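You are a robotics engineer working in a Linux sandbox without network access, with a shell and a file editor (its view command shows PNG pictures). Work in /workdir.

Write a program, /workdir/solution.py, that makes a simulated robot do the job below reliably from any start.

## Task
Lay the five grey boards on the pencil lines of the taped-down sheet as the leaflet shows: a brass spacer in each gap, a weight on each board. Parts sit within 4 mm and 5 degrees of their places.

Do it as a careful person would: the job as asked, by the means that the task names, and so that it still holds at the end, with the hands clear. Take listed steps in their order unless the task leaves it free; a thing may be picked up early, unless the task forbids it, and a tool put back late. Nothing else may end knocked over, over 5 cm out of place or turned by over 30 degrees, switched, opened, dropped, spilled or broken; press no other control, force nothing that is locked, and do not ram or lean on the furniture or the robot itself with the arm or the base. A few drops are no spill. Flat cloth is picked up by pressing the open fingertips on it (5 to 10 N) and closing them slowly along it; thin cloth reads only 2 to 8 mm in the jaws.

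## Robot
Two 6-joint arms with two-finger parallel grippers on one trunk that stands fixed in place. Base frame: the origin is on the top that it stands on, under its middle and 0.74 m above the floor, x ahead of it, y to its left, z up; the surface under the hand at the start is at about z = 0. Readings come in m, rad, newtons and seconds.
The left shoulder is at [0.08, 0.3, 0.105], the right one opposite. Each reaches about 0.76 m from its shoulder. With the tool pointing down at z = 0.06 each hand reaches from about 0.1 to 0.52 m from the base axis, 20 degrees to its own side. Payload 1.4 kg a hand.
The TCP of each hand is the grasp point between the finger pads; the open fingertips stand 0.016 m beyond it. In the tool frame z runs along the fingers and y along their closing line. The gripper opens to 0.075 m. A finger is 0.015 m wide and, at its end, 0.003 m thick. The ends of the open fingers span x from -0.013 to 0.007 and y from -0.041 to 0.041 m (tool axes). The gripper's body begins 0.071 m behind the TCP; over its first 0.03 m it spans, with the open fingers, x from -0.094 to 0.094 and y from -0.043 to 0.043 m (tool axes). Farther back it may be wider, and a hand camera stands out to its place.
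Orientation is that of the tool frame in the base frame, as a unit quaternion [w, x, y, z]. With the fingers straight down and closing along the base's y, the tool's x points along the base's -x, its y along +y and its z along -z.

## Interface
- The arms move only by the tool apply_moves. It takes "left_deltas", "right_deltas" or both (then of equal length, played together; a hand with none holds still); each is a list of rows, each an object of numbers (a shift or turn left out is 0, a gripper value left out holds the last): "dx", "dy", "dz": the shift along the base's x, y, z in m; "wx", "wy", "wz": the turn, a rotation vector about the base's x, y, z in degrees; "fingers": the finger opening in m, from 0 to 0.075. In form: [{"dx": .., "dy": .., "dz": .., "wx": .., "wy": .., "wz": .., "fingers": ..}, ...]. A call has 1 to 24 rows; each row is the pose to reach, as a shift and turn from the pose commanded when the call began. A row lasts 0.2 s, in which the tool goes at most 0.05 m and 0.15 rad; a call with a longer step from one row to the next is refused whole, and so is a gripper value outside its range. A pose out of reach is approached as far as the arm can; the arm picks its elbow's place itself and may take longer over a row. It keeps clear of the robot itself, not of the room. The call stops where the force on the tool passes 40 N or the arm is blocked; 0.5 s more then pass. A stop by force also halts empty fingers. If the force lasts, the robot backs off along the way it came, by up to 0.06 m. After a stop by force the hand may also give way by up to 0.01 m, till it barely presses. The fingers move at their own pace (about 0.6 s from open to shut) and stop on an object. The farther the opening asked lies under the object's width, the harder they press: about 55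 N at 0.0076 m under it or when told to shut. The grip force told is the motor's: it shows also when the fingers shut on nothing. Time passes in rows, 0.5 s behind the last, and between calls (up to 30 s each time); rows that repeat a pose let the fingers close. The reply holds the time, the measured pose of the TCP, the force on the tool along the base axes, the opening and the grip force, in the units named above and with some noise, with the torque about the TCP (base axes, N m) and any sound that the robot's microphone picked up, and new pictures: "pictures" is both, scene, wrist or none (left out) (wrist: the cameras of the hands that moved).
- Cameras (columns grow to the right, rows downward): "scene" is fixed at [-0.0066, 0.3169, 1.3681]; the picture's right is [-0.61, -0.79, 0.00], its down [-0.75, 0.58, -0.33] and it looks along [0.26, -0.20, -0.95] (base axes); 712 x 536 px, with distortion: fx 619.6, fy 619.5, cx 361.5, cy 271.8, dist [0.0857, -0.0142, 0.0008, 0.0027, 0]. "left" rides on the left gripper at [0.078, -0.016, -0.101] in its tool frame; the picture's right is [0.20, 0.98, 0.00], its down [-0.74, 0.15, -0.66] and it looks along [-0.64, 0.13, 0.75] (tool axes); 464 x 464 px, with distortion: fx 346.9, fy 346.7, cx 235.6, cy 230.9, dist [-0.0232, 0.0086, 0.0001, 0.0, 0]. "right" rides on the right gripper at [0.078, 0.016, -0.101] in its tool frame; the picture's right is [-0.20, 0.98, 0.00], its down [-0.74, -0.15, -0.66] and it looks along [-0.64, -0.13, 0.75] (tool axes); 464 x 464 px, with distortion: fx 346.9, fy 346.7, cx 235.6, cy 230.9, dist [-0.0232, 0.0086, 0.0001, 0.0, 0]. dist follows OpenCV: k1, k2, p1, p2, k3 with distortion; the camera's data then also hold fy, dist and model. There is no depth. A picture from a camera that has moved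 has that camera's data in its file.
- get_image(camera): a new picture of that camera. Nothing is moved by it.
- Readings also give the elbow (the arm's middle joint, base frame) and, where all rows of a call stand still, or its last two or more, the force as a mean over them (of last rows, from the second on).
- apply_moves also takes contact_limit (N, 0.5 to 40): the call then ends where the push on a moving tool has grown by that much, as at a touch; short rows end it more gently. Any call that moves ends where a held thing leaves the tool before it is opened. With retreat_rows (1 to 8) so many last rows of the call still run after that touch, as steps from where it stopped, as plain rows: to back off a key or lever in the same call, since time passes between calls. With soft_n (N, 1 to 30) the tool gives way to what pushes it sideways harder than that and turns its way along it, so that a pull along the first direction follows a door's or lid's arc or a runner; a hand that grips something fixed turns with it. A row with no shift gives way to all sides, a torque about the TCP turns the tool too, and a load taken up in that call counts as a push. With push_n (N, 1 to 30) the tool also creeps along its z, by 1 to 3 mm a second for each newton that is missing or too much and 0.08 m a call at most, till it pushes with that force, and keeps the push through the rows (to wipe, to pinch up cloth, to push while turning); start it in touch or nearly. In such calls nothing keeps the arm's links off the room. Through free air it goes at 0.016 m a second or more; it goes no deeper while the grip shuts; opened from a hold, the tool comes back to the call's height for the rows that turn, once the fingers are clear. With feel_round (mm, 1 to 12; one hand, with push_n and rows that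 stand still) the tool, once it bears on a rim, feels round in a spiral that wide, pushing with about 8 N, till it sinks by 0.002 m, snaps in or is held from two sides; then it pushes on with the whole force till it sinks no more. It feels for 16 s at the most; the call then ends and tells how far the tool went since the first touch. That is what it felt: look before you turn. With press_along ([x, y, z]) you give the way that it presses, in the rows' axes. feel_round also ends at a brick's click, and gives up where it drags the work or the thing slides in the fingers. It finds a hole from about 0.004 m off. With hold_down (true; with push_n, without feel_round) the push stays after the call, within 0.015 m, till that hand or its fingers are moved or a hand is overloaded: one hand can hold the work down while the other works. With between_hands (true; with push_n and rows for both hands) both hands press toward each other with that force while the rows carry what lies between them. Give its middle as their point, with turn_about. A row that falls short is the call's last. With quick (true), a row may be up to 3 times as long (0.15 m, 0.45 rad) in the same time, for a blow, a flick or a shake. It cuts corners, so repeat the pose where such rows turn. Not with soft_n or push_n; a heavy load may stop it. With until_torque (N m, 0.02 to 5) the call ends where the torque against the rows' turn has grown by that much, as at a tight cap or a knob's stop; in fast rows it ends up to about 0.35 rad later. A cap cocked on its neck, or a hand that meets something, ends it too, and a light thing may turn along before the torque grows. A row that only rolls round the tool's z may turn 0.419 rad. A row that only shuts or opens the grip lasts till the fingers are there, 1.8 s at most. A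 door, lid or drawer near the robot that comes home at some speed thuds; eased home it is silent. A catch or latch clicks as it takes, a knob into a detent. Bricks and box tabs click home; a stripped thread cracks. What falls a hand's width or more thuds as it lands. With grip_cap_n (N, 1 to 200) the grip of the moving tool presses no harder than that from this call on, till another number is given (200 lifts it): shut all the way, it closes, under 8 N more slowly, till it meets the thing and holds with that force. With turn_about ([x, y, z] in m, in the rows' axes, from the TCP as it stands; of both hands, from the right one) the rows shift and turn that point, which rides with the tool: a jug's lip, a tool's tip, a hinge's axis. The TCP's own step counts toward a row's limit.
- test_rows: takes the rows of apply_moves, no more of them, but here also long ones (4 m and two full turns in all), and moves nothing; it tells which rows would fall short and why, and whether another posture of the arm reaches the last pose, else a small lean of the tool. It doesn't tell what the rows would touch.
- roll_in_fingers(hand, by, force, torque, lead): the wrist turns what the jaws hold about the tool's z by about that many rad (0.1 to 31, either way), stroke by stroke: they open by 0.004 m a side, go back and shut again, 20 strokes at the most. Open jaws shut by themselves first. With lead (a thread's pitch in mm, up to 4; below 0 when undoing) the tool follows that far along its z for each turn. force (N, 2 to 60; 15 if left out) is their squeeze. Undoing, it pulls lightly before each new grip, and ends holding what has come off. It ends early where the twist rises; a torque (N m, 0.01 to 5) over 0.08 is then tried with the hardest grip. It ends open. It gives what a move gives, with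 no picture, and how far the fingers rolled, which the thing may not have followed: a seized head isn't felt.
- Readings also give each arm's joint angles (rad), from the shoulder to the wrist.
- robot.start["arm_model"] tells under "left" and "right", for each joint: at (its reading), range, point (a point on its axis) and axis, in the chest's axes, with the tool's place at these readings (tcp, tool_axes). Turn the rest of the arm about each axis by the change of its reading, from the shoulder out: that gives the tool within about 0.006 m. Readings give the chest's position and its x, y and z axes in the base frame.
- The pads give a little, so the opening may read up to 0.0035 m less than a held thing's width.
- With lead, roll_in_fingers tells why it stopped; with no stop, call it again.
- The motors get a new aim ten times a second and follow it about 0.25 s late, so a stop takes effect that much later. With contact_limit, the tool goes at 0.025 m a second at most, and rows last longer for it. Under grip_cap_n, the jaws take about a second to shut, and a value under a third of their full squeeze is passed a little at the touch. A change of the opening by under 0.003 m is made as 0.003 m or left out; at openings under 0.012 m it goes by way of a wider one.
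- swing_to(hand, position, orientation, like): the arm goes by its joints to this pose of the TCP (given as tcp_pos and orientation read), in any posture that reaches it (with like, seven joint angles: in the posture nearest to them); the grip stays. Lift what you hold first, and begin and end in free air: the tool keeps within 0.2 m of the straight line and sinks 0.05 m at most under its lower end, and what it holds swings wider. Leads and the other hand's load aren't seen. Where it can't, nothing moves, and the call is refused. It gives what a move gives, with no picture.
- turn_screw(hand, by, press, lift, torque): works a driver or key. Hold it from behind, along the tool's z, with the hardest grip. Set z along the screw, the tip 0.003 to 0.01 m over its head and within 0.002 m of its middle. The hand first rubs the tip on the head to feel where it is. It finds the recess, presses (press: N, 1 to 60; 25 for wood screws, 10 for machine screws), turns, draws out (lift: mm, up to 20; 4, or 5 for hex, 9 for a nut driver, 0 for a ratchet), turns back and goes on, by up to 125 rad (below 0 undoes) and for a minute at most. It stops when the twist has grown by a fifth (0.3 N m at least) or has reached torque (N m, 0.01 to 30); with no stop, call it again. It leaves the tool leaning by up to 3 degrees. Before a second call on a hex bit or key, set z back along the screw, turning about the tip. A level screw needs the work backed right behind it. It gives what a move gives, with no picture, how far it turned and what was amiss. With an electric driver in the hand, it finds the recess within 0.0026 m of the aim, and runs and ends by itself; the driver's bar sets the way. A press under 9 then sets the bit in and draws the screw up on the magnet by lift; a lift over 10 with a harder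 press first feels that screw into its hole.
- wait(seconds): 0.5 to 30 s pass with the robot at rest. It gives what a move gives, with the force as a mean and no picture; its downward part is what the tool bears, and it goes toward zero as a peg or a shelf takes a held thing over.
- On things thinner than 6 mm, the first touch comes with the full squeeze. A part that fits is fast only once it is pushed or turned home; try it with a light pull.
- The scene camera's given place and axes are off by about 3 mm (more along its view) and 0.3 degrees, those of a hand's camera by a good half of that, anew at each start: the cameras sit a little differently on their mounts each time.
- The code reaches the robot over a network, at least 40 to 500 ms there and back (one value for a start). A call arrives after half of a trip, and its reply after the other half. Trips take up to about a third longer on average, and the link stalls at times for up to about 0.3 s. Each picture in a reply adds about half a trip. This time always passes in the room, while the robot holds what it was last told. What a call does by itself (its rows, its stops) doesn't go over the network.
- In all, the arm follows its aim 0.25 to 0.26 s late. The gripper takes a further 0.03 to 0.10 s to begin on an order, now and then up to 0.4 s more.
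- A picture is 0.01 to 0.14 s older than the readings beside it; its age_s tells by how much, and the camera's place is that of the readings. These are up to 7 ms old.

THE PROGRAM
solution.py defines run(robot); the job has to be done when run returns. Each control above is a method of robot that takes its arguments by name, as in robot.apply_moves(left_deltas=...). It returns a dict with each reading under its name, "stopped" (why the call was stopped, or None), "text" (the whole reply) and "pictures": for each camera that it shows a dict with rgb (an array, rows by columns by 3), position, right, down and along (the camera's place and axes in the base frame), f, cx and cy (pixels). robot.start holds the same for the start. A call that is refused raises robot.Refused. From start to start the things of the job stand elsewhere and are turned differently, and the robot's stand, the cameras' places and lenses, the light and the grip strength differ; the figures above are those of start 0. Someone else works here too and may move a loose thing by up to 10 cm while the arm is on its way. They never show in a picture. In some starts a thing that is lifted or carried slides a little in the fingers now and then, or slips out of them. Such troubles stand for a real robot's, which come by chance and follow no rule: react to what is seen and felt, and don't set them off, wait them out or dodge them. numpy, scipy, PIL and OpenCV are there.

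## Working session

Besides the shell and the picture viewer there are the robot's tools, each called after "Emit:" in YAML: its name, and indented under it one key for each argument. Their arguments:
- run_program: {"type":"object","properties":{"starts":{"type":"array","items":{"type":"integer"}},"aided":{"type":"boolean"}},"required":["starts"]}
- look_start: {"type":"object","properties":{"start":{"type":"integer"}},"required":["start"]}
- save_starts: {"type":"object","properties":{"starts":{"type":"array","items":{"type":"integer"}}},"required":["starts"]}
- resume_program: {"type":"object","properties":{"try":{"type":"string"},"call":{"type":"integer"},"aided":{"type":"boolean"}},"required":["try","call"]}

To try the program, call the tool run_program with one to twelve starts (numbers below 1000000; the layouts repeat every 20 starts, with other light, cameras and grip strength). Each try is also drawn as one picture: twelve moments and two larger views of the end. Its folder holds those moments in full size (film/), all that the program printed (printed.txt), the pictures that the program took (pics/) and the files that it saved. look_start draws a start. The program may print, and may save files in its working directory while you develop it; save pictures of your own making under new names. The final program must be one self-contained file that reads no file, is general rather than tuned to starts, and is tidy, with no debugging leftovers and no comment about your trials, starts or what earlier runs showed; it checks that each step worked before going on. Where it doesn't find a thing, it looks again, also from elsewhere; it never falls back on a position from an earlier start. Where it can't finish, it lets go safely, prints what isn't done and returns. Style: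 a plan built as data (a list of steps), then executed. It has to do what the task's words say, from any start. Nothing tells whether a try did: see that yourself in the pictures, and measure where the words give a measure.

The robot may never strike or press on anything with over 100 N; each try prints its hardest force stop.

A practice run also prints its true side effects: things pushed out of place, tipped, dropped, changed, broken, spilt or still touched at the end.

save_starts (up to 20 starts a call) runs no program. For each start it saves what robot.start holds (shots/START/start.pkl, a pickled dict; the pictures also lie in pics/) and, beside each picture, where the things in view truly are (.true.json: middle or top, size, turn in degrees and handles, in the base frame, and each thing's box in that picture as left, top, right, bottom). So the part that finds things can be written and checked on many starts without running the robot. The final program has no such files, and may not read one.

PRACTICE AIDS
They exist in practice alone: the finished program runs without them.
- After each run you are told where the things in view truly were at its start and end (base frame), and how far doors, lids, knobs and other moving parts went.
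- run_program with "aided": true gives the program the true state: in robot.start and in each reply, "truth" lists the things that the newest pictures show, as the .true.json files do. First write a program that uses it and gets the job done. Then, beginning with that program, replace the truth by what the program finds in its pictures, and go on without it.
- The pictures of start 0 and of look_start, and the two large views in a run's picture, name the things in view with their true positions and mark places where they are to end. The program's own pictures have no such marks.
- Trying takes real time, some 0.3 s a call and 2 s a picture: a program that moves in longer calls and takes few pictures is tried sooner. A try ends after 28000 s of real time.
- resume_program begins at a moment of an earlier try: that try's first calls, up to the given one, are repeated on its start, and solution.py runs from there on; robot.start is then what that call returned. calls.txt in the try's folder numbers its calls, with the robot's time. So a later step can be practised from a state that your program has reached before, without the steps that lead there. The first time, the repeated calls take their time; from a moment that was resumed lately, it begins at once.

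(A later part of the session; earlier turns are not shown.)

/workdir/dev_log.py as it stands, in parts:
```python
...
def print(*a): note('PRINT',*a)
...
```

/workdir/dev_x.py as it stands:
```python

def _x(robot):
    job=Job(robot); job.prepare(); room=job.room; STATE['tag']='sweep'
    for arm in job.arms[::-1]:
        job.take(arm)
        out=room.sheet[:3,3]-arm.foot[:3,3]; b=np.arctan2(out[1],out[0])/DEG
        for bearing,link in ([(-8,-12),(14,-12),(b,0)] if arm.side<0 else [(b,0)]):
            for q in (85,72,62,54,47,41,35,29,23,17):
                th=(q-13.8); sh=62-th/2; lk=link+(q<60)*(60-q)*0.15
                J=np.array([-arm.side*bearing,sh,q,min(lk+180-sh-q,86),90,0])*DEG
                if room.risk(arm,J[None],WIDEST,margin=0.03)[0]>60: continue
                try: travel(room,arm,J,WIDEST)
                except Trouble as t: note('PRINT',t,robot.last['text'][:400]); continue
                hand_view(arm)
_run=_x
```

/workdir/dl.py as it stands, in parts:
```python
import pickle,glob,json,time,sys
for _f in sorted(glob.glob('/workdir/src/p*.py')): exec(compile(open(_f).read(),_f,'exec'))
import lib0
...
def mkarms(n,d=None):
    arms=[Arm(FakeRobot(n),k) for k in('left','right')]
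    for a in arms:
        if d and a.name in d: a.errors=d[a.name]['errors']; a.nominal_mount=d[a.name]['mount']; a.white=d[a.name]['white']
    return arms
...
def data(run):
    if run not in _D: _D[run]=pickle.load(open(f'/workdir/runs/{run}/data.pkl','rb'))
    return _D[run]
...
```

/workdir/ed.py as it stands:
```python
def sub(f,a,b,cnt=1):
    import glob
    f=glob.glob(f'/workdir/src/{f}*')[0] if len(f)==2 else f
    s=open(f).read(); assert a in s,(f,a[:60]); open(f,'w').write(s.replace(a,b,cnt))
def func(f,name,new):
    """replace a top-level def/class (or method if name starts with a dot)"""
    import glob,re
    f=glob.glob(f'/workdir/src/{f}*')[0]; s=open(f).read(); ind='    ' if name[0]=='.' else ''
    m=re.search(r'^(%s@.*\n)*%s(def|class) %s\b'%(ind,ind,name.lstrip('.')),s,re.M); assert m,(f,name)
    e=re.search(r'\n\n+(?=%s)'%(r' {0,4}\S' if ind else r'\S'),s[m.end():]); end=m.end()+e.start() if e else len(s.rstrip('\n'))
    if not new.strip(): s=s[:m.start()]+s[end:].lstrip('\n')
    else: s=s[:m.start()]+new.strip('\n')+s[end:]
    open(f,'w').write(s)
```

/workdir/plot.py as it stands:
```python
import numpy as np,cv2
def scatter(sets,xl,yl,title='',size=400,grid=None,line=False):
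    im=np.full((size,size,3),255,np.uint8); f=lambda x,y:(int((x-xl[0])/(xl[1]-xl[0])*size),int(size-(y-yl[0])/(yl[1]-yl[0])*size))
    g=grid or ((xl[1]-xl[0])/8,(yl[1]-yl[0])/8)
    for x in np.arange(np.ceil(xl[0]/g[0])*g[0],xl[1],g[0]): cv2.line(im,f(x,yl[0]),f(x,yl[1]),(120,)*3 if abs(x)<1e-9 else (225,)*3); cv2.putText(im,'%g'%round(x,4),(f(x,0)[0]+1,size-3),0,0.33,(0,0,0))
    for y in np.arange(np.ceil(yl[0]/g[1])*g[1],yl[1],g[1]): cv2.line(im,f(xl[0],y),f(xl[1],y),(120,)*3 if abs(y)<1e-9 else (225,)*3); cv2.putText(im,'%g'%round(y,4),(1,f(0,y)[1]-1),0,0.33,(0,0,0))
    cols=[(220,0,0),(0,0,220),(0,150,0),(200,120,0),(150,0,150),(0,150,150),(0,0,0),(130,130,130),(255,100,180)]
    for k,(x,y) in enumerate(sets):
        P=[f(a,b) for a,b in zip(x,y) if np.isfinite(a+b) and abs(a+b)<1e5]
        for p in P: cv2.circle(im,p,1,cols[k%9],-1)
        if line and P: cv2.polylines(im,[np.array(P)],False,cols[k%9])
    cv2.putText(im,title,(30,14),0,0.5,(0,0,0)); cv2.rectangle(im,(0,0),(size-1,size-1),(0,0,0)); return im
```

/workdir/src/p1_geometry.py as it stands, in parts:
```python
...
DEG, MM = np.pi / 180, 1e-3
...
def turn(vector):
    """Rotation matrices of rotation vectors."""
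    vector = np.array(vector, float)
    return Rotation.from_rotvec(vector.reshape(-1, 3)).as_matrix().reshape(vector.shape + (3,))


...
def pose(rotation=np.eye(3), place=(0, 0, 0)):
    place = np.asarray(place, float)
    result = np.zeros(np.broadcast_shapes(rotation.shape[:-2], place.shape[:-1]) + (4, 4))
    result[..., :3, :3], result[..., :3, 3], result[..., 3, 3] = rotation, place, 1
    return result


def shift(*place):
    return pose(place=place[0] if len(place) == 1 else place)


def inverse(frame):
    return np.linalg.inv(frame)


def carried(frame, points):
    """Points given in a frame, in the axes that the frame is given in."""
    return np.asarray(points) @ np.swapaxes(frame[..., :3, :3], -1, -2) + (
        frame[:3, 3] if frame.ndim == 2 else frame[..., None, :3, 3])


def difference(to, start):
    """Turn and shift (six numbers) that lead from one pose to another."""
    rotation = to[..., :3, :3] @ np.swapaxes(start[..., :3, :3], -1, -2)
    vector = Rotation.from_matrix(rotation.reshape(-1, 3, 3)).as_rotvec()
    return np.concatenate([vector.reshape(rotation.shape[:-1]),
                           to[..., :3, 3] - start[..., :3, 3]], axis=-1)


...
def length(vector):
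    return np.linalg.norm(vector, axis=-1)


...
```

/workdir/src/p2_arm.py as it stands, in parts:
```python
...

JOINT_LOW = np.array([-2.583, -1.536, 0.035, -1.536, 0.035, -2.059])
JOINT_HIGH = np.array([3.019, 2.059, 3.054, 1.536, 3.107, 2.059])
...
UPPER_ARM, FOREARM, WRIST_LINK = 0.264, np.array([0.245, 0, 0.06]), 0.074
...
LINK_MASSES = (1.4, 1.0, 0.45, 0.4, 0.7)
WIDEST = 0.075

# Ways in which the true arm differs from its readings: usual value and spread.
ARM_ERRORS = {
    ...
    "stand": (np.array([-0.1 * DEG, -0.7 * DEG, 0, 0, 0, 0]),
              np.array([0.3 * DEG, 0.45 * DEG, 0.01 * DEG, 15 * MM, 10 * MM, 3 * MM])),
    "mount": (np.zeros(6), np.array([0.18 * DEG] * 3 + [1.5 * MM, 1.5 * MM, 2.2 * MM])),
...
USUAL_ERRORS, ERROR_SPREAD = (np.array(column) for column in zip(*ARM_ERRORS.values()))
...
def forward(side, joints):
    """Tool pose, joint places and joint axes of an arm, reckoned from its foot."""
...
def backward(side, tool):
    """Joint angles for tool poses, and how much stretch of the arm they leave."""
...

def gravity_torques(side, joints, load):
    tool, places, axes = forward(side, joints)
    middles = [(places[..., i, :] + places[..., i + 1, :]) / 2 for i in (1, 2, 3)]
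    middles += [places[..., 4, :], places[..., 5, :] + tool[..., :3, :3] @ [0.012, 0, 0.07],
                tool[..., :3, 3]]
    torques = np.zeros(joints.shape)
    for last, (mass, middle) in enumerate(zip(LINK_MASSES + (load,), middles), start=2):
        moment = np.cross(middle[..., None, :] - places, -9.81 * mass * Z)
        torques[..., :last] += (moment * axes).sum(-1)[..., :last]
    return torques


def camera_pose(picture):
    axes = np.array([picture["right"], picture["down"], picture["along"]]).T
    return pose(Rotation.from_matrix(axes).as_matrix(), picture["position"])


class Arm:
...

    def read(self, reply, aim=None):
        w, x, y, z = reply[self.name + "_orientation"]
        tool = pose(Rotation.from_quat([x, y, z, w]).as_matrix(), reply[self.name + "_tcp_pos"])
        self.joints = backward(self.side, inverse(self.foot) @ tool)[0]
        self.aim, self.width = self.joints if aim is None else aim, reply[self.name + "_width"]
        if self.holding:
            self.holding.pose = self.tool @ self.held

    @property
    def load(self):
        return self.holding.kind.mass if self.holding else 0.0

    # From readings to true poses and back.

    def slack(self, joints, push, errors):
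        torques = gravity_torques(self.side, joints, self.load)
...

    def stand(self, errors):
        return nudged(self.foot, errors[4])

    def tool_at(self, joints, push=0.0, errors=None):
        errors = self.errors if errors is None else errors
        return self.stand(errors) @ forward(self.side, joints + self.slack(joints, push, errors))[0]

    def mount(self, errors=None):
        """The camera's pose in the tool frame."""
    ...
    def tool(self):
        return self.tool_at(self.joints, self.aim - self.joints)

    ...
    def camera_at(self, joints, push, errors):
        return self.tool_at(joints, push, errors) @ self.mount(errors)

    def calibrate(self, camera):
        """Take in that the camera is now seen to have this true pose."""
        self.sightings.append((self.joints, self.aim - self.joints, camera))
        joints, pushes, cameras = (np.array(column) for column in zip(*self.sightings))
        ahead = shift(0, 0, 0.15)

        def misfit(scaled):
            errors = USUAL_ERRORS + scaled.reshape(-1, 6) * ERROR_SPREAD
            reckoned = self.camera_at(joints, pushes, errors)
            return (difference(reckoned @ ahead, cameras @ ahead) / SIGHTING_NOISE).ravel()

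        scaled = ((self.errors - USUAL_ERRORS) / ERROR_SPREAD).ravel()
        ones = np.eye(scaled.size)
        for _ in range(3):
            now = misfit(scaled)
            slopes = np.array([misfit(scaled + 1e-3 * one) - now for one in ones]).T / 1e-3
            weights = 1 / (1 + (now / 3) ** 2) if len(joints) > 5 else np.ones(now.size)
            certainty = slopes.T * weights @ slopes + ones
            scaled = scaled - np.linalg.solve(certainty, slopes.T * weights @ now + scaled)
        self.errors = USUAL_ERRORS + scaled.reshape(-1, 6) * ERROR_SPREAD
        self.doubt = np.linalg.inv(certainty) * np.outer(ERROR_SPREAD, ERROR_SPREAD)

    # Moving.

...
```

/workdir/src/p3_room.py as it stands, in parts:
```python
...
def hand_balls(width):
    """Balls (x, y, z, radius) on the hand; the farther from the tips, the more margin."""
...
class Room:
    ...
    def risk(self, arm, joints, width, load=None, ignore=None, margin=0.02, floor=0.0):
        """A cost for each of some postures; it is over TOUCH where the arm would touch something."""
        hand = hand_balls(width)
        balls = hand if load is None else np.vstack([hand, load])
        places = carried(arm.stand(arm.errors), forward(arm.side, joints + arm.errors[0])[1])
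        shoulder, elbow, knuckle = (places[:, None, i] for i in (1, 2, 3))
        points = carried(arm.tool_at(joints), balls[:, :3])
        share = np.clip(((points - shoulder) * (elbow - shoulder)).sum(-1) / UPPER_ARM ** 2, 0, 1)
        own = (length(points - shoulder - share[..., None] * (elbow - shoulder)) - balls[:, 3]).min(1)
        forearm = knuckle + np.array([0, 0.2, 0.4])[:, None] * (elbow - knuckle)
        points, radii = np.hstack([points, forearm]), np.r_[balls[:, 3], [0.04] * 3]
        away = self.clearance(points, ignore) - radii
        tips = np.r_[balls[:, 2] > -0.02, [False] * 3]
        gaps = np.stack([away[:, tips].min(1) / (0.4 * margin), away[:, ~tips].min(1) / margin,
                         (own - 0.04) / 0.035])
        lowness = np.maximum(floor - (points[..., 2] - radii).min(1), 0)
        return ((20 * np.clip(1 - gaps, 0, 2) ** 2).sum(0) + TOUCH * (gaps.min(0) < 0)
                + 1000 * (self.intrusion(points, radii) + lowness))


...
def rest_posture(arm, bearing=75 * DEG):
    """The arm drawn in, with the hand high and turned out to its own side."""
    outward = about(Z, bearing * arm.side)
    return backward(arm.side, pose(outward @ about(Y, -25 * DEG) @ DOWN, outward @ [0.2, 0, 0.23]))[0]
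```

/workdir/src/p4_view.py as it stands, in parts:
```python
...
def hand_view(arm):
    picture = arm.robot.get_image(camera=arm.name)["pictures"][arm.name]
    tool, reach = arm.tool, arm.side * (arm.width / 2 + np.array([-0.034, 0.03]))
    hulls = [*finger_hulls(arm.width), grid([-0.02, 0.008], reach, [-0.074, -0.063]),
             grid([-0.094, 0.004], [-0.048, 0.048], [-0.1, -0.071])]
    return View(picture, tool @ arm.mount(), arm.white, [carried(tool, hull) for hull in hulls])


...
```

```bash
cd /workdir && cp -r src old/src_0103b && echo "TRIES=6" > dev_x.py && cat > e1.py <<'EOF'
from ed import *
sub('p2','JOINT_LOW = np.array([-2.583, -1.536, 0.035,','JOINT_LOW = np.array([-2.583, -1.536, 0.3,')
sub('p2','WIDEST = 0.075\n','WIDEST = 0.075\nHOME = np.array([0, 25, 75, 80, 90, 0]) * DEG  # here the readings tell the true place of the tool\n')
sub('p2','0.01 * DEG, 15 * MM, 10 * MM, 3 * MM])','0.01 * DEG, 7 * MM, 7 * MM, 3 * MM])')
sub('p2','def gravity_torques(','''def bent(side, joints, bend):
    """The joints after a change, of 0.15 rad at most, that moves the tool as `bend` would."""
    target, change = bend @ forward(side, joints)[0], 0
    for _ in range(3):
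        tool, places, axes = forward(side, joints + change)
        slopes = np.concatenate([axes, np.cross(axes, tool[..., None, :3, 3] - places)], axis=-1)
        normal = slopes @ np.swapaxes(slopes, -1, -2) + 1e-4 * np.eye(6)
        change += np.linalg.solve(normal, slopes @ difference(target, tool)[..., None])[..., 0]
        change *= 0.15 / np.maximum(np.abs(change).max(-1, keepdims=True), 0.15)
    return joints + change


def gravity_torques(''')
func('p2','.slack','''
    def true_joints(self, joints, push, errors):
        """Where the joints truly stand at some readings; `push` is how far their aims lead."""
        offset, flex, play, lag, stand = errors[:5]

        def slackened(joints, load):
            torques = gravity_torques(self.side, joints, load)
            return joints + offset + flex * torques + play * np.tanh(torques / 0.05)

        lean = pose(turn(stand[:3]))
        back = forward(self.side, HOME)[0] - lean @ forward(self.side, slackened(HOME, 0))[0]
        return bent(self.side, slackened(joints, self.load) + lag * np.tanh(push / 1e-3),
                    shift(back[:3, 3]) @ lean)
''')
func('p2','.stand','''
    def stand(self, errors):
        return shift(errors[4, 3:]) @ self.foot
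''')
func('p2','.tool_at','''
    def tool_at(self, joints, push=0.0, errors=None):
        errors = self.errors if errors is None else errors
        return self.stand(errors) @ forward(self.side, self.true_joints(joints, push, errors))[0]
''')
func('p2','.solve','''
    def solve(self, tool):
        """Joint readings for true tool poses, and how far (rad) each keeps from a limit."""
        def leeway(joints):
            return np.minimum(joints - JOINT_LOW, JOINT_HIGH - joints).min(-1)

        true, stretch = backward(self.side, inverse(self.stand(self.errors)) @ tool)
        joints = true - self.errors[0]
        near = (stretch > 0) & (leeway(joints) > -0.2)
        for _ in range(4 * near.any()):
            joints[near] += true[near] - self.true_joints(joints[near], 0.0, self.errors)
        return joints, np.minimum(leeway(joints), 8 * stretch)
''')
func('p2','.read','''
    def read(self, reply, aim=None):
        w, x, y, z = reply[self.name + "_orientation"]
        self.note(pose(Rotation.from_quat([x, y, z, w]).as_matrix(), reply[self.name + "_tcp_pos"]))
        self.aim, self.width = self.joints if aim is None else aim, reply[self.name + "_width"]
        self.note_held()
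''')
EOF
python e1.py && python - <<'EOF'
import sys; sys.path.insert(0,'/workdir')
from ed import *
func('p2','.read','''
    def read(self, reply, aim=None):
        w, x, y, z = reply[self.name + "_orientation"]
        tool = pose(Rotation.from_quat([x, y, z, w]).as_matrix(), reply[self.name + "_tcp_pos"])
        self.aim, self.width = aim, reply[self.name + "_width"]
        self.note(tool)

    def note(self, reading):
        """Take in the tool's pose as the motors tell it."""
        self.joints = backward(self.side, inverse(self.foot) @ reading)[0]
        self.aim = self.joints if self.aim is None else self.aim
        self.tool = self.tool_at(self.joints, self.aim - self.joints)
        if self.holding:
            self.holding.pose = self.tool @ self.held
''')
func('p2','.tool','')
sub('p2','''        self.doubt = np.linalg.inv(certainty) * np.outer(ERROR_SPREAD, ERROR_SPREAD)
''','''        self.doubt = np.linalg.inv(certainty) * np.outer(ERROR_SPREAD, ERROR_SPREAD)
        self.tool = self.tool_at(self.joints, self.aim - self.joints)
''')
sub('p4','''    tool, reach = arm.tool,''','''    arm.note(camera_pose(picture) @ inverse(arm.nominal_mount))
    tool, reach = arm.tool,''')
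sub('p3','''        places = carried(arm.stand(arm.errors), forward(arm.side, joints + arm.errors[0])[1])
        shoulder, elbow, knuckle = (places[:, None, i] for i in (1, 2, 3))
        points = carried(arm.tool_at(joints), balls[:, :3])
''','''        tools, places, _ = forward(arm.side, arm.true_joints(joints, 0.0, arm.errors))
        places = carried(arm.stand(arm.errors), places)
        shoulder, elbow, knuckle = (places[:, None, i] for i in (1, 2, 3))
        points = carried(arm.stand(arm.errors) @ tools, balls[:, :3])
''')
EOF
sed -n '/^class Arm/,/def calibrate/p' src/p2_arm.py | head -40; grep -n "lam\b\|V=eval" t37.py | head -3
cat > t40.py <<'EOF'
from dl import *
R=pickle.load(open('sweep.pkl','rb'))
for n,out,d in R:
  for name in('left','right'):
    a=mkarms(n,d)[name=='right']; a.errors=USUAL_ERRORS.copy(); S=d[name]['sightings']; O=[o for o in out if o['name']==name and o['w']>25 and o['joints'][2]>20*DEG]
    t=time.time()
    for j,p,c in S: a.joints=j; a.aim=j+p; a.calibrate(c)
    t=time.time()-t
    ah=shift(0,0,.15); e=[length(difference(a.camera_at(o['joints'],o['push'],a.errors)@ah,o['cam']@ah)[3:])*1e3 for o in O]
    J=np.array([o['joints'] for o in O]); back=np.abs(a.solve(a.tool_at(J))[0]-J).max() if len(O) else 0
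    print(n,name[0],'%.1fs'%t,'%.4f'%back,(a.errors[4,3:]*1e3).round(),' '.join('%d:%.0f'%(o['joints'][2]/DEG,x) for o,x in zip(O,e) if x>2.5),'n',len(O))
EOF
python t40.py
```

```text
class Arm:
    """One arm. It takes and gives true poses, and makes up for the friction in its joints."""

    def __init__(self, robot, name):
        self.robot, self.name = robot, name
        self.side = 1 if name == "left" else -1
        self.foot = shift(0.06, 0.3 * self.side, 0)
        self.errors, self.sightings = USUAL_ERRORS.copy(), []
        self.doubt = np.diag(ERROR_SPREAD.ravel() ** 2)
        self.trim = np.zeros(6)
        self.holding = self.held = None  # a thing, and its pose in the tool frame
        self.white = self.sight = None  # the paper's colour, and the camera's field, in its pictures
        self.read(robot.start)
        self.nominal_mount = (inverse(self.foot @ forward(self.side, self.joints)[0])
                              @ camera_pose(robot.start["pictures"][name]))

    def read(self, reply, aim=None):
        w, x, y, z = reply[self.name + "_orientation"]
        tool = pose(Rotation.from_quat([x, y, z, w]).as_matrix(), reply[self.name + "_tcp_pos"])
        self.aim, self.width = aim, reply[self.name + "_width"]
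        self.note(tool)

    def note(self, reading):
        """Take in the tool's pose as the motors tell it."""
        self.joints = backward(self.side, inverse(self.foot) @ reading)[0]
        self.aim = self.joints if self.aim is None else self.aim
        self.tool = self.tool_at(self.joints, self.aim - self.joints)
        if self.holding:
            self.holding.pose = self.tool @ self.held

    @property
    def load(self):
        return self.holding.kind.mass if self.holding else 0.0

    # From readings to true poses and back.

    def true_joints(self, joints, push, errors):
        """Where the joints truly stand at some readings; `push` is how far their aims lead."""
        offset, flex, play, lag, stand = errors[:5]

5:def dls(side,q,target,lam,k,L,norm,each):
9:        J,t=jac(side,q+dq); s=np.linalg.solve(np.swapaxes(J,-1,-2)@J+lam**2*np.eye(6),np.swapaxes(J,-1,-2)@difference(target,t)[...,None])[...,0]
13:    rev,lam,k,norm,each=var; foot=a.foot; side=a.side; inner=nudged(np.eye(4),err[4]*[1,1,1,0,0,0])
1 l 3.7s 0.0031 [ 2. -9. -0.]  n 9
1 r 3.2s 0.0003 [  3. -10.   1.] 31:3 23:5 n 10
10 l 3.1s 0.0000 [ 2. -5.  0.] 33:3 n 10
10 r 3.1s 0.0534 [ 2. -7.  0.] 27:3 21:3 42:4 33:5 27:4 20:4 20:7 n 18
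18 l 3.4s 0.0418 [ 5.  4. -1.] 40:3 35:3 27:6 21:9 n 9
18 r 3.8s 0.0047 [4. 4. 1.] 47:3 n 23
25 l 4.0s 0.0000 [-4.  9.  1.]  n 6
25 r 3.9s 0.0002 [-5.  8.  1.] 85:3 n 12
31 l 6.8s 0.0000 [-4.  3. -0.] 39:3 n 6
31 r 5.1s 0.0000 [-4.  2.  1.] 62:4 54:3 n 10
53 l 4.7s 0.0000 [ 3. -2. -1.] 85:3 53:4 48:5 42:5 n 6
53 r 3.7s 0.0653 [ 2. -2. -1.] 85:4 72:3 62:3 36:3 20:4 n 11
6 l 3.6s 0.0000 [-4.  3. -1.]  n 2
6 r 3.1s 0.0001 [-4.  5. -0.] 53:5 31:3 n 12
79 l 3.3s 0.0001 [ 2.  1. -0.]  n 7
79 r 3.1s 0.0000 [2. 3. 0.]  n 1
```

```bash
cd /workdir && grep -n -i -A3 "reach" runs/013_start18/events.txt | head -20; grep -n -i "reach" runs/013_start18/calls.txt | head -3 | cut -c1-600; ls runs/013_start18; python - <<'EOF'
from dl import *
a=mkarms(0)[1]; j=rest_posture(a); print(j/DEG); print(carried(a.foot,forward(a.side,j)[1])*1e3)
print(list(a.robot.start.keys())); print(a.robot.start['text'][:1500])
EOF
```

```text
106:  382    849 PRINT spacer (right side): the left arm stopped short (left hand out of reach, approached as far as the arm can)
107-  384    851 CRASH avel(room, arm, arm.postures(tool @ shift(0, 0, -APPROACH)), opening)
108-    ~~~~~~^^^^^^^^^^^^^^^^^^^^^^^^^^^^^^^^^^^^^^^^^^^^^^^^^^^^^^^^^^^^^^^^^
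109-  File "solution.py", line 536, in travel
--
117:<run_path>.Trouble: the left arm stopped short (left hand out of reach, approached as far as the arm can)
118-
119-During handling of the above exception, another exception occurred:
120-
--
139:<run_path>.Trouble: the left arm stopped short (left hand out of reach, approached as far as the arm can)
140-
141-  384    851 END 118 views
calls.txt
data.pkl
events.txt
film
film.png
pics
printed.txt
solution.py
[-75.   -23.24  98.9   79.34  90.    -0.  ]
[[  65.18 -319.32  105.  ]
 [  65.18 -319.32  105.  ]
 [  38.21 -218.68  347.57]
 [  95.8  -433.61  466.38]
 [ 103.89 -463.82  399.31]
 [ 103.89 -463.82  399.31]]
['stopped', 'text', 't', 'left_tcp_pos', 'left_orientation', 'left_ft_force', 'left_wrist_torque', 'left_width', 'left_gripper_force', 'left_joint angles', 'left_elbow', 'right_tcp_pos', 'right_orientation', 'right_ft_force', 'right_wrist_torque', 'right_width', 'right_gripper_force', 'right_joint angles', 'right_elbow', 'chest position', 'chest axes', 'pictures', 'arm_model']
t: 0.0
left_tcp_pos: [0.3974, 0.2964, 0.1186]
left_orientation: [-0.005, -0.001, 1.0, -0.003]
left_ft_force: [0.5, 0.0, -0.5]
left_wrist_torque: [-0.03, 0.02, -0.02]
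left_width: 0.075
left_gripper_force: 0.1
left_joint angles: [0.007, 0.438, 0.0, 1.314, 1.398, 1.566, 0.009]
left_elbow: [0.192, 0.2991, 0.344]
right_tcp_pos: [0.3975, -0.2968, 0.1219]
right_orientation: [-0.012, 0.003, 1.0, 0.002]
right_ft_force: [-0.4, 0.2, -0.5]
right_wrist_torque: [0.0, 0.01, 0.01]
right_width: 0.075
right_gripper_force: 0.0
right_joint angles: [0.005, 0.452, 0.0, 1.285, 1.428, 1.567, 0.012]
right_elbow: [0.1948, -0.299, 0.342]
chest position: [0.0001, -0.0, 0.105]
chest axes: [[1.0, 0.0, 0.0], [0.0, 1.0, 0.0], [0.0, 0.0, 1.0]]
```

```bash
cd /workdir && tail -4 runs/013_start18/calls.txt | cut -c1-700; sed -n 100,106p runs/013_start18/events.txt; ls runs/013_start18/film; python - <<'EOF'
from dl import *
d=data('013_start18')
for e in d['views'][-3:]: print(e['name'],e['joints']/DEG,e['tool'][:3,3],e['call'])
EOF
```

```text
381 846.4 s get_image
382 848.7 s apply_moves
383 850.1 s apply_moves
384 851.3 s apply_moves
  370    819   put
  374    823   fit locate spacer [114, 115] 0.78 [1.3 1.1 -0.2] [3.4 -0.7 -0.7]
  374    823   => fault 0.86 [1.3 1.1 -0.2] [3.4 -0.7 -0.7]
  374    823 ADVANCE spacer (right side)
  374    823 MOVE spacer [151.7 -221.8 2.7] left cost 13 tilt 27 w 0.012 final
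  381    846   fit locate spacer [116, 117] 0.84 [0.8 -2.2 2.6] [-0.1 -2.1 -0.4]
  382    849 PRINT spacer (right side): the left arm stopped short (left hand out of reach, approached as far as the arm can)
00_0s.png
01_25s.png
02_65s.png
03_95s.png
04_135s.png
05_175s.png
06_253s.png
07_343s.png
08_475s.png
09_592s.png
10_770s.png
11_851s.png
right [ 54.4   29.9   81.8   39.69  73.39 -29.73] [0.33 0.1  0.06] 374
left [ 78.53  17.29 110.89  -1.4   86.94  32.16] [ 0.14 -0.18  0.06] 379
left [78.23 38.21 65.93 46.95 85.39 29.25] [ 0.15 -0.2   0.07] 381
```

View /workdir/runs/013_start18/film.png

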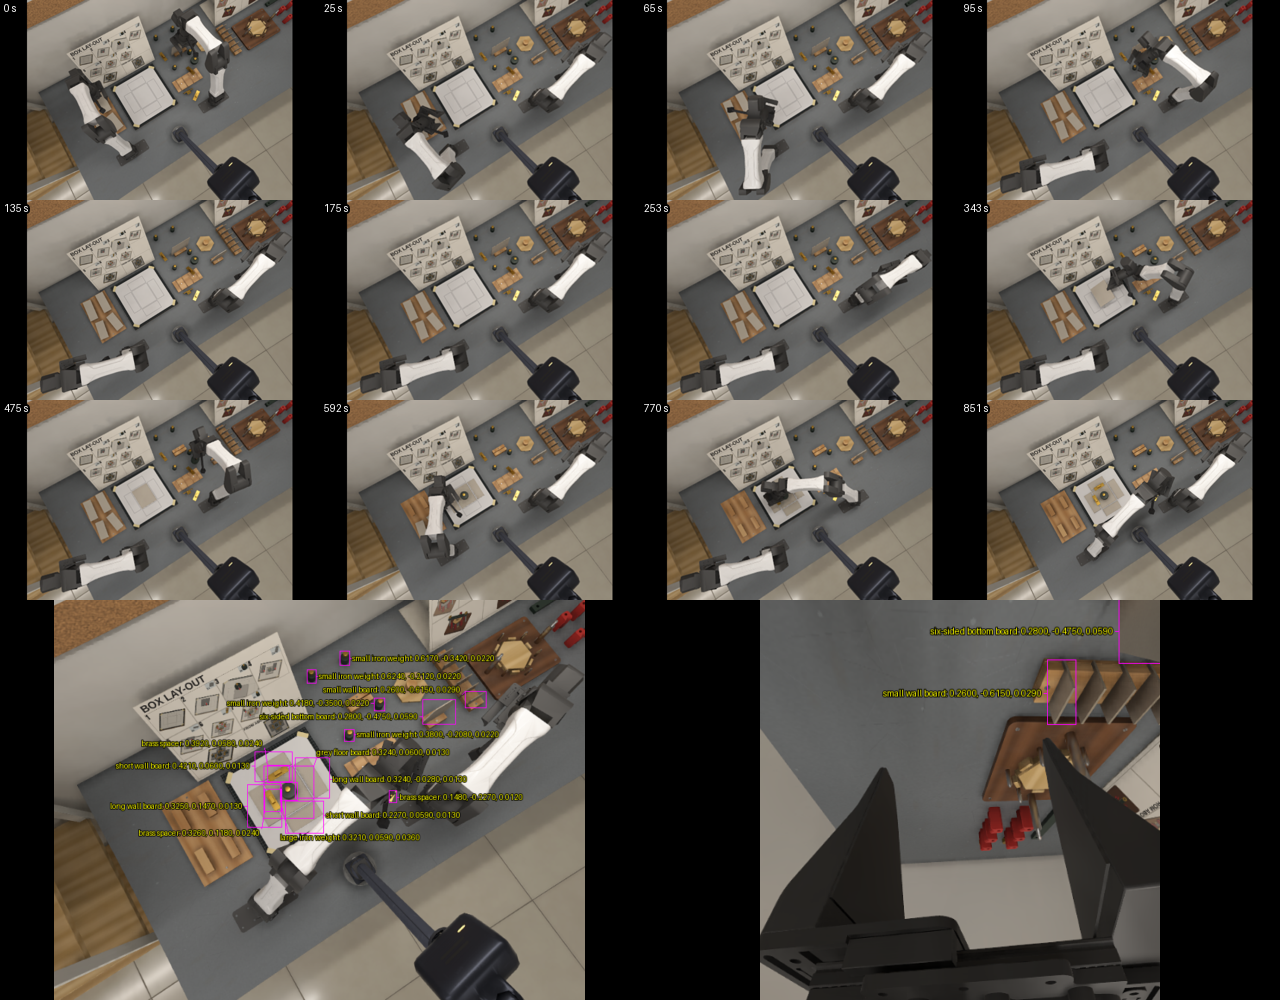

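```bash
cd /workdir && cat > solution.py <<'EOF'
def run(robot):
    s=robot.start; print(s['text'][:400])
    for name,row in [('up',dict(dz=.04)),('down',dict(dz=-.04)),('-y',dict(dy=-.03)),('+y',dict(dy=.03)),('+x',dict(dx=.03)),('-x',dict(dx=-.03)),('-x2',dict(dx=-.06)),('-y2',dict(dy=-.06)),('-yz',dict(dy=-.02,dz=-.04))]:
        rows=[{k:v*f for k,v in row.items()} for f in (.25,.5,.75,1)]
        r=robot.test_rows(left_deltas=rows); print(name,r['text'][:500].replace('\n',' | '))
    print(list(r))
EOF
```

```text
(no output)
```

Emit:
resume_program:
  try: "013_start18"
  call: 382
  aided: true

```text
start 18: the program ran to its end; ended at 851 s after 9 calls; force stops 0; side effects: none; picture: runs/017_start18/film.png
truly, at the start (base frame, m): grey floor board middle [0.465, -0.3, 0.061], turned 0.0 degrees; long wall board middle [0.419, 0.391, 0.021], turned -96.0 degrees; long wall board middle [0.422, 0.3, 0.021], turned -92.0 degrees; short wall board middle [0.275, 0.389, 0.021], turned -99.0 degrees; short wall board middle [0.278, 0.298, 0.021], turned -81.0 degrees; brass spacer middle [0.148, -0.227, 0.012], turned -147.0 degrees; brass spacer middle [0.193, -0.196, 0.009], turned -2.0 degrees; brass spacer middle [0.31, -0.286, 0.02], turned 95.0 degrees; brass spacer middle [0.489, -0.187, 0.012], turned -85.0 degrees; large iron weight middle [0.353, -0.347, 0.022], turned 107.0 degrees; small iron weight middle [0.38, -0.208, 0.022], turned 128.0 degrees; small iron weight middle [0.418, -0.35, 0.022], turned 174.0 degrees; small iron weight middle [0.617, -0.342, 0.022], turned -172.0 degrees; small iron weight middle [0.624, -0.212, 0.022], turned 162.0 degrees; pressing pad middle [0.415, -0.475, 0.015], turned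 -90.0 degrees; leaflet middle [0.6, 0.08, 0.133], turned -91.0 degrees
truly, at the end (base frame, m): grey floor board middle [0.324, 0.06, 0.013], turned -90.0 degrees; long wall board middle [0.324, -0.028, 0.013], turned -90.0 degrees; long wall board middle [0.325, 0.147, 0.013], turned -90.0 degrees; short wall board middle [0.421, 0.06, 0.013], turned -180.0 degrees; short wall board middle [0.227, 0.059, 0.013], turned -180.0 degrees; brass spacer middle [0.148, -0.227, 0.012], turned -147.0 degrees; brass spacer middle [0.392, 0.058, 0.024], turned -180.0 degrees; brass spacer middle [0.326, 0.118, 0.024], turned -90.0 degrees; large iron weight middle [0.321, 0.059, 0.036], turned 149.0 degrees; small iron weight middle [0.38, -0.208, 0.022], turned 128.0 degrees; small iron weight middle [0.418, -0.35, 0.022], turned 174.0 degrees; small iron weight middle [0.617, -0.342, 0.022], turned -172.0 degrees; small iron weight middle [0.624, -0.212, 0.022], turned 162.0 degrees; six-sided bottom board middle [0.28, -0.475, 0.059], turned -180.0 degrees; small wall board middle [0.26, -0.615, 0.029], turned -90.0 degrees; small wall board middle [0.296, -0.615, 0.029], turned -90.0 degrees
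t: 848.7
left_tcp_pos: [0.1334, -0.2121, 0.2154]
left_orientation: [0.153, 0.405, 0.862, -0.264]
left_ft_force: [2.5, -4.8, 2.7]
left_wrist_torque: [0.05, -0.01, -0.08]
left_width: 0.051
left_gripper_force: 0.0
left_joint angles: [1.365, 0.712, 0.0, 0.571, 1.244, 1.499, 0.506]
left_elbow: [0.0989, 0.1122, 0.305]
left hand out of reach, approached as far as the arm can: row 5 (row 5: the arm would 
up left hand would fall short: row 2, 3, 4 (row 2: the arm can't take that pose from this posture; short by 0.009 m and 0.0 rad; no clear posture reaches the last pose from here; it does with the tool turned by [-0.157, 0.157, -0.122] rad about the base axes)
down every row is in reach
-y left hand would fall short: row 2, 3, 4 (row 2: the arm can't take that pose from this posture; short by 0.005 m and 0.0 rad; no clear posture reaches the last pose from here; it does with the tool turned by [-0.157, 0.157, -0.122] rad about the base axes)
+y every row is in reach
+x every row is in reach
-x left hand would fall short: row 2, 3, 4 (row 2: the arm would meet the other arm; short by 0.005 m and 0.0 rad; no clear posture reaches the last pose from here; it does with the tool turned by [-0.157, 0.157, -0.122] rad about the base axes)
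-x2 left hand would fall short: row 1, 2, 3, 4 (row 1: the arm would meet the other arm; short by 0.005 m and 0.0 rad; no clear posture reaches the last pose from here)
-y2 left hand would fall short: row 1, 2, 3, 4 (row 1: the arm can't take that pose from this posture; short by 0.006 m and 0.0 rad; no clear posture reaches the last pose from here; it does with the tool turned by [-0.262, 0.017, -0.035] rad about the base axes)
-yz every row is in reach
['stopped', 'text', 'every row is in reach', 'truth', 'pictures']
```

```bash
cd /workdir && python - <<'EOF'
from dl import *
a,b=mkarms(18); j=np.array([1.365,.712,.571,1.244,1.499,.506])
t,pl,_=forward(1,j); P=carried(a.foot@t,hand_balls(.051)[:,:3]); r=hand_balls(.051)[:,3]; pl=carried(a.foot,pl)
s,e=carried(b.foot,forward(-1,rest_posture(b))[1][1:3])
def seg(P,s,e):
    sh=np.clip((P-s)@(e-s)/UPPER_ARM**2,0,1); return length(P-s-sh[:,None]*(e-s))
d=seg(P,s,e)-r; print(d.min(),hand_balls(.051)[d.argmin()],seg(pl,s,e),pl)
EOF
```

```text
0.05433387372671272 [ 0.01 -0.05 -0.05  0.  ] [0.55 0.55 0.34 0.18 0.14 0.14] [[ 0.06  0.28  0.1 ]
 [ 0.06  0.28  0.1 ]
 [ 0.1   0.11  0.3 ]
 [ 0.14 -0.1   0.43]
 [ 0.15 -0.14  0.37]
 [ 0.15 -0.14  0.37]]
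```

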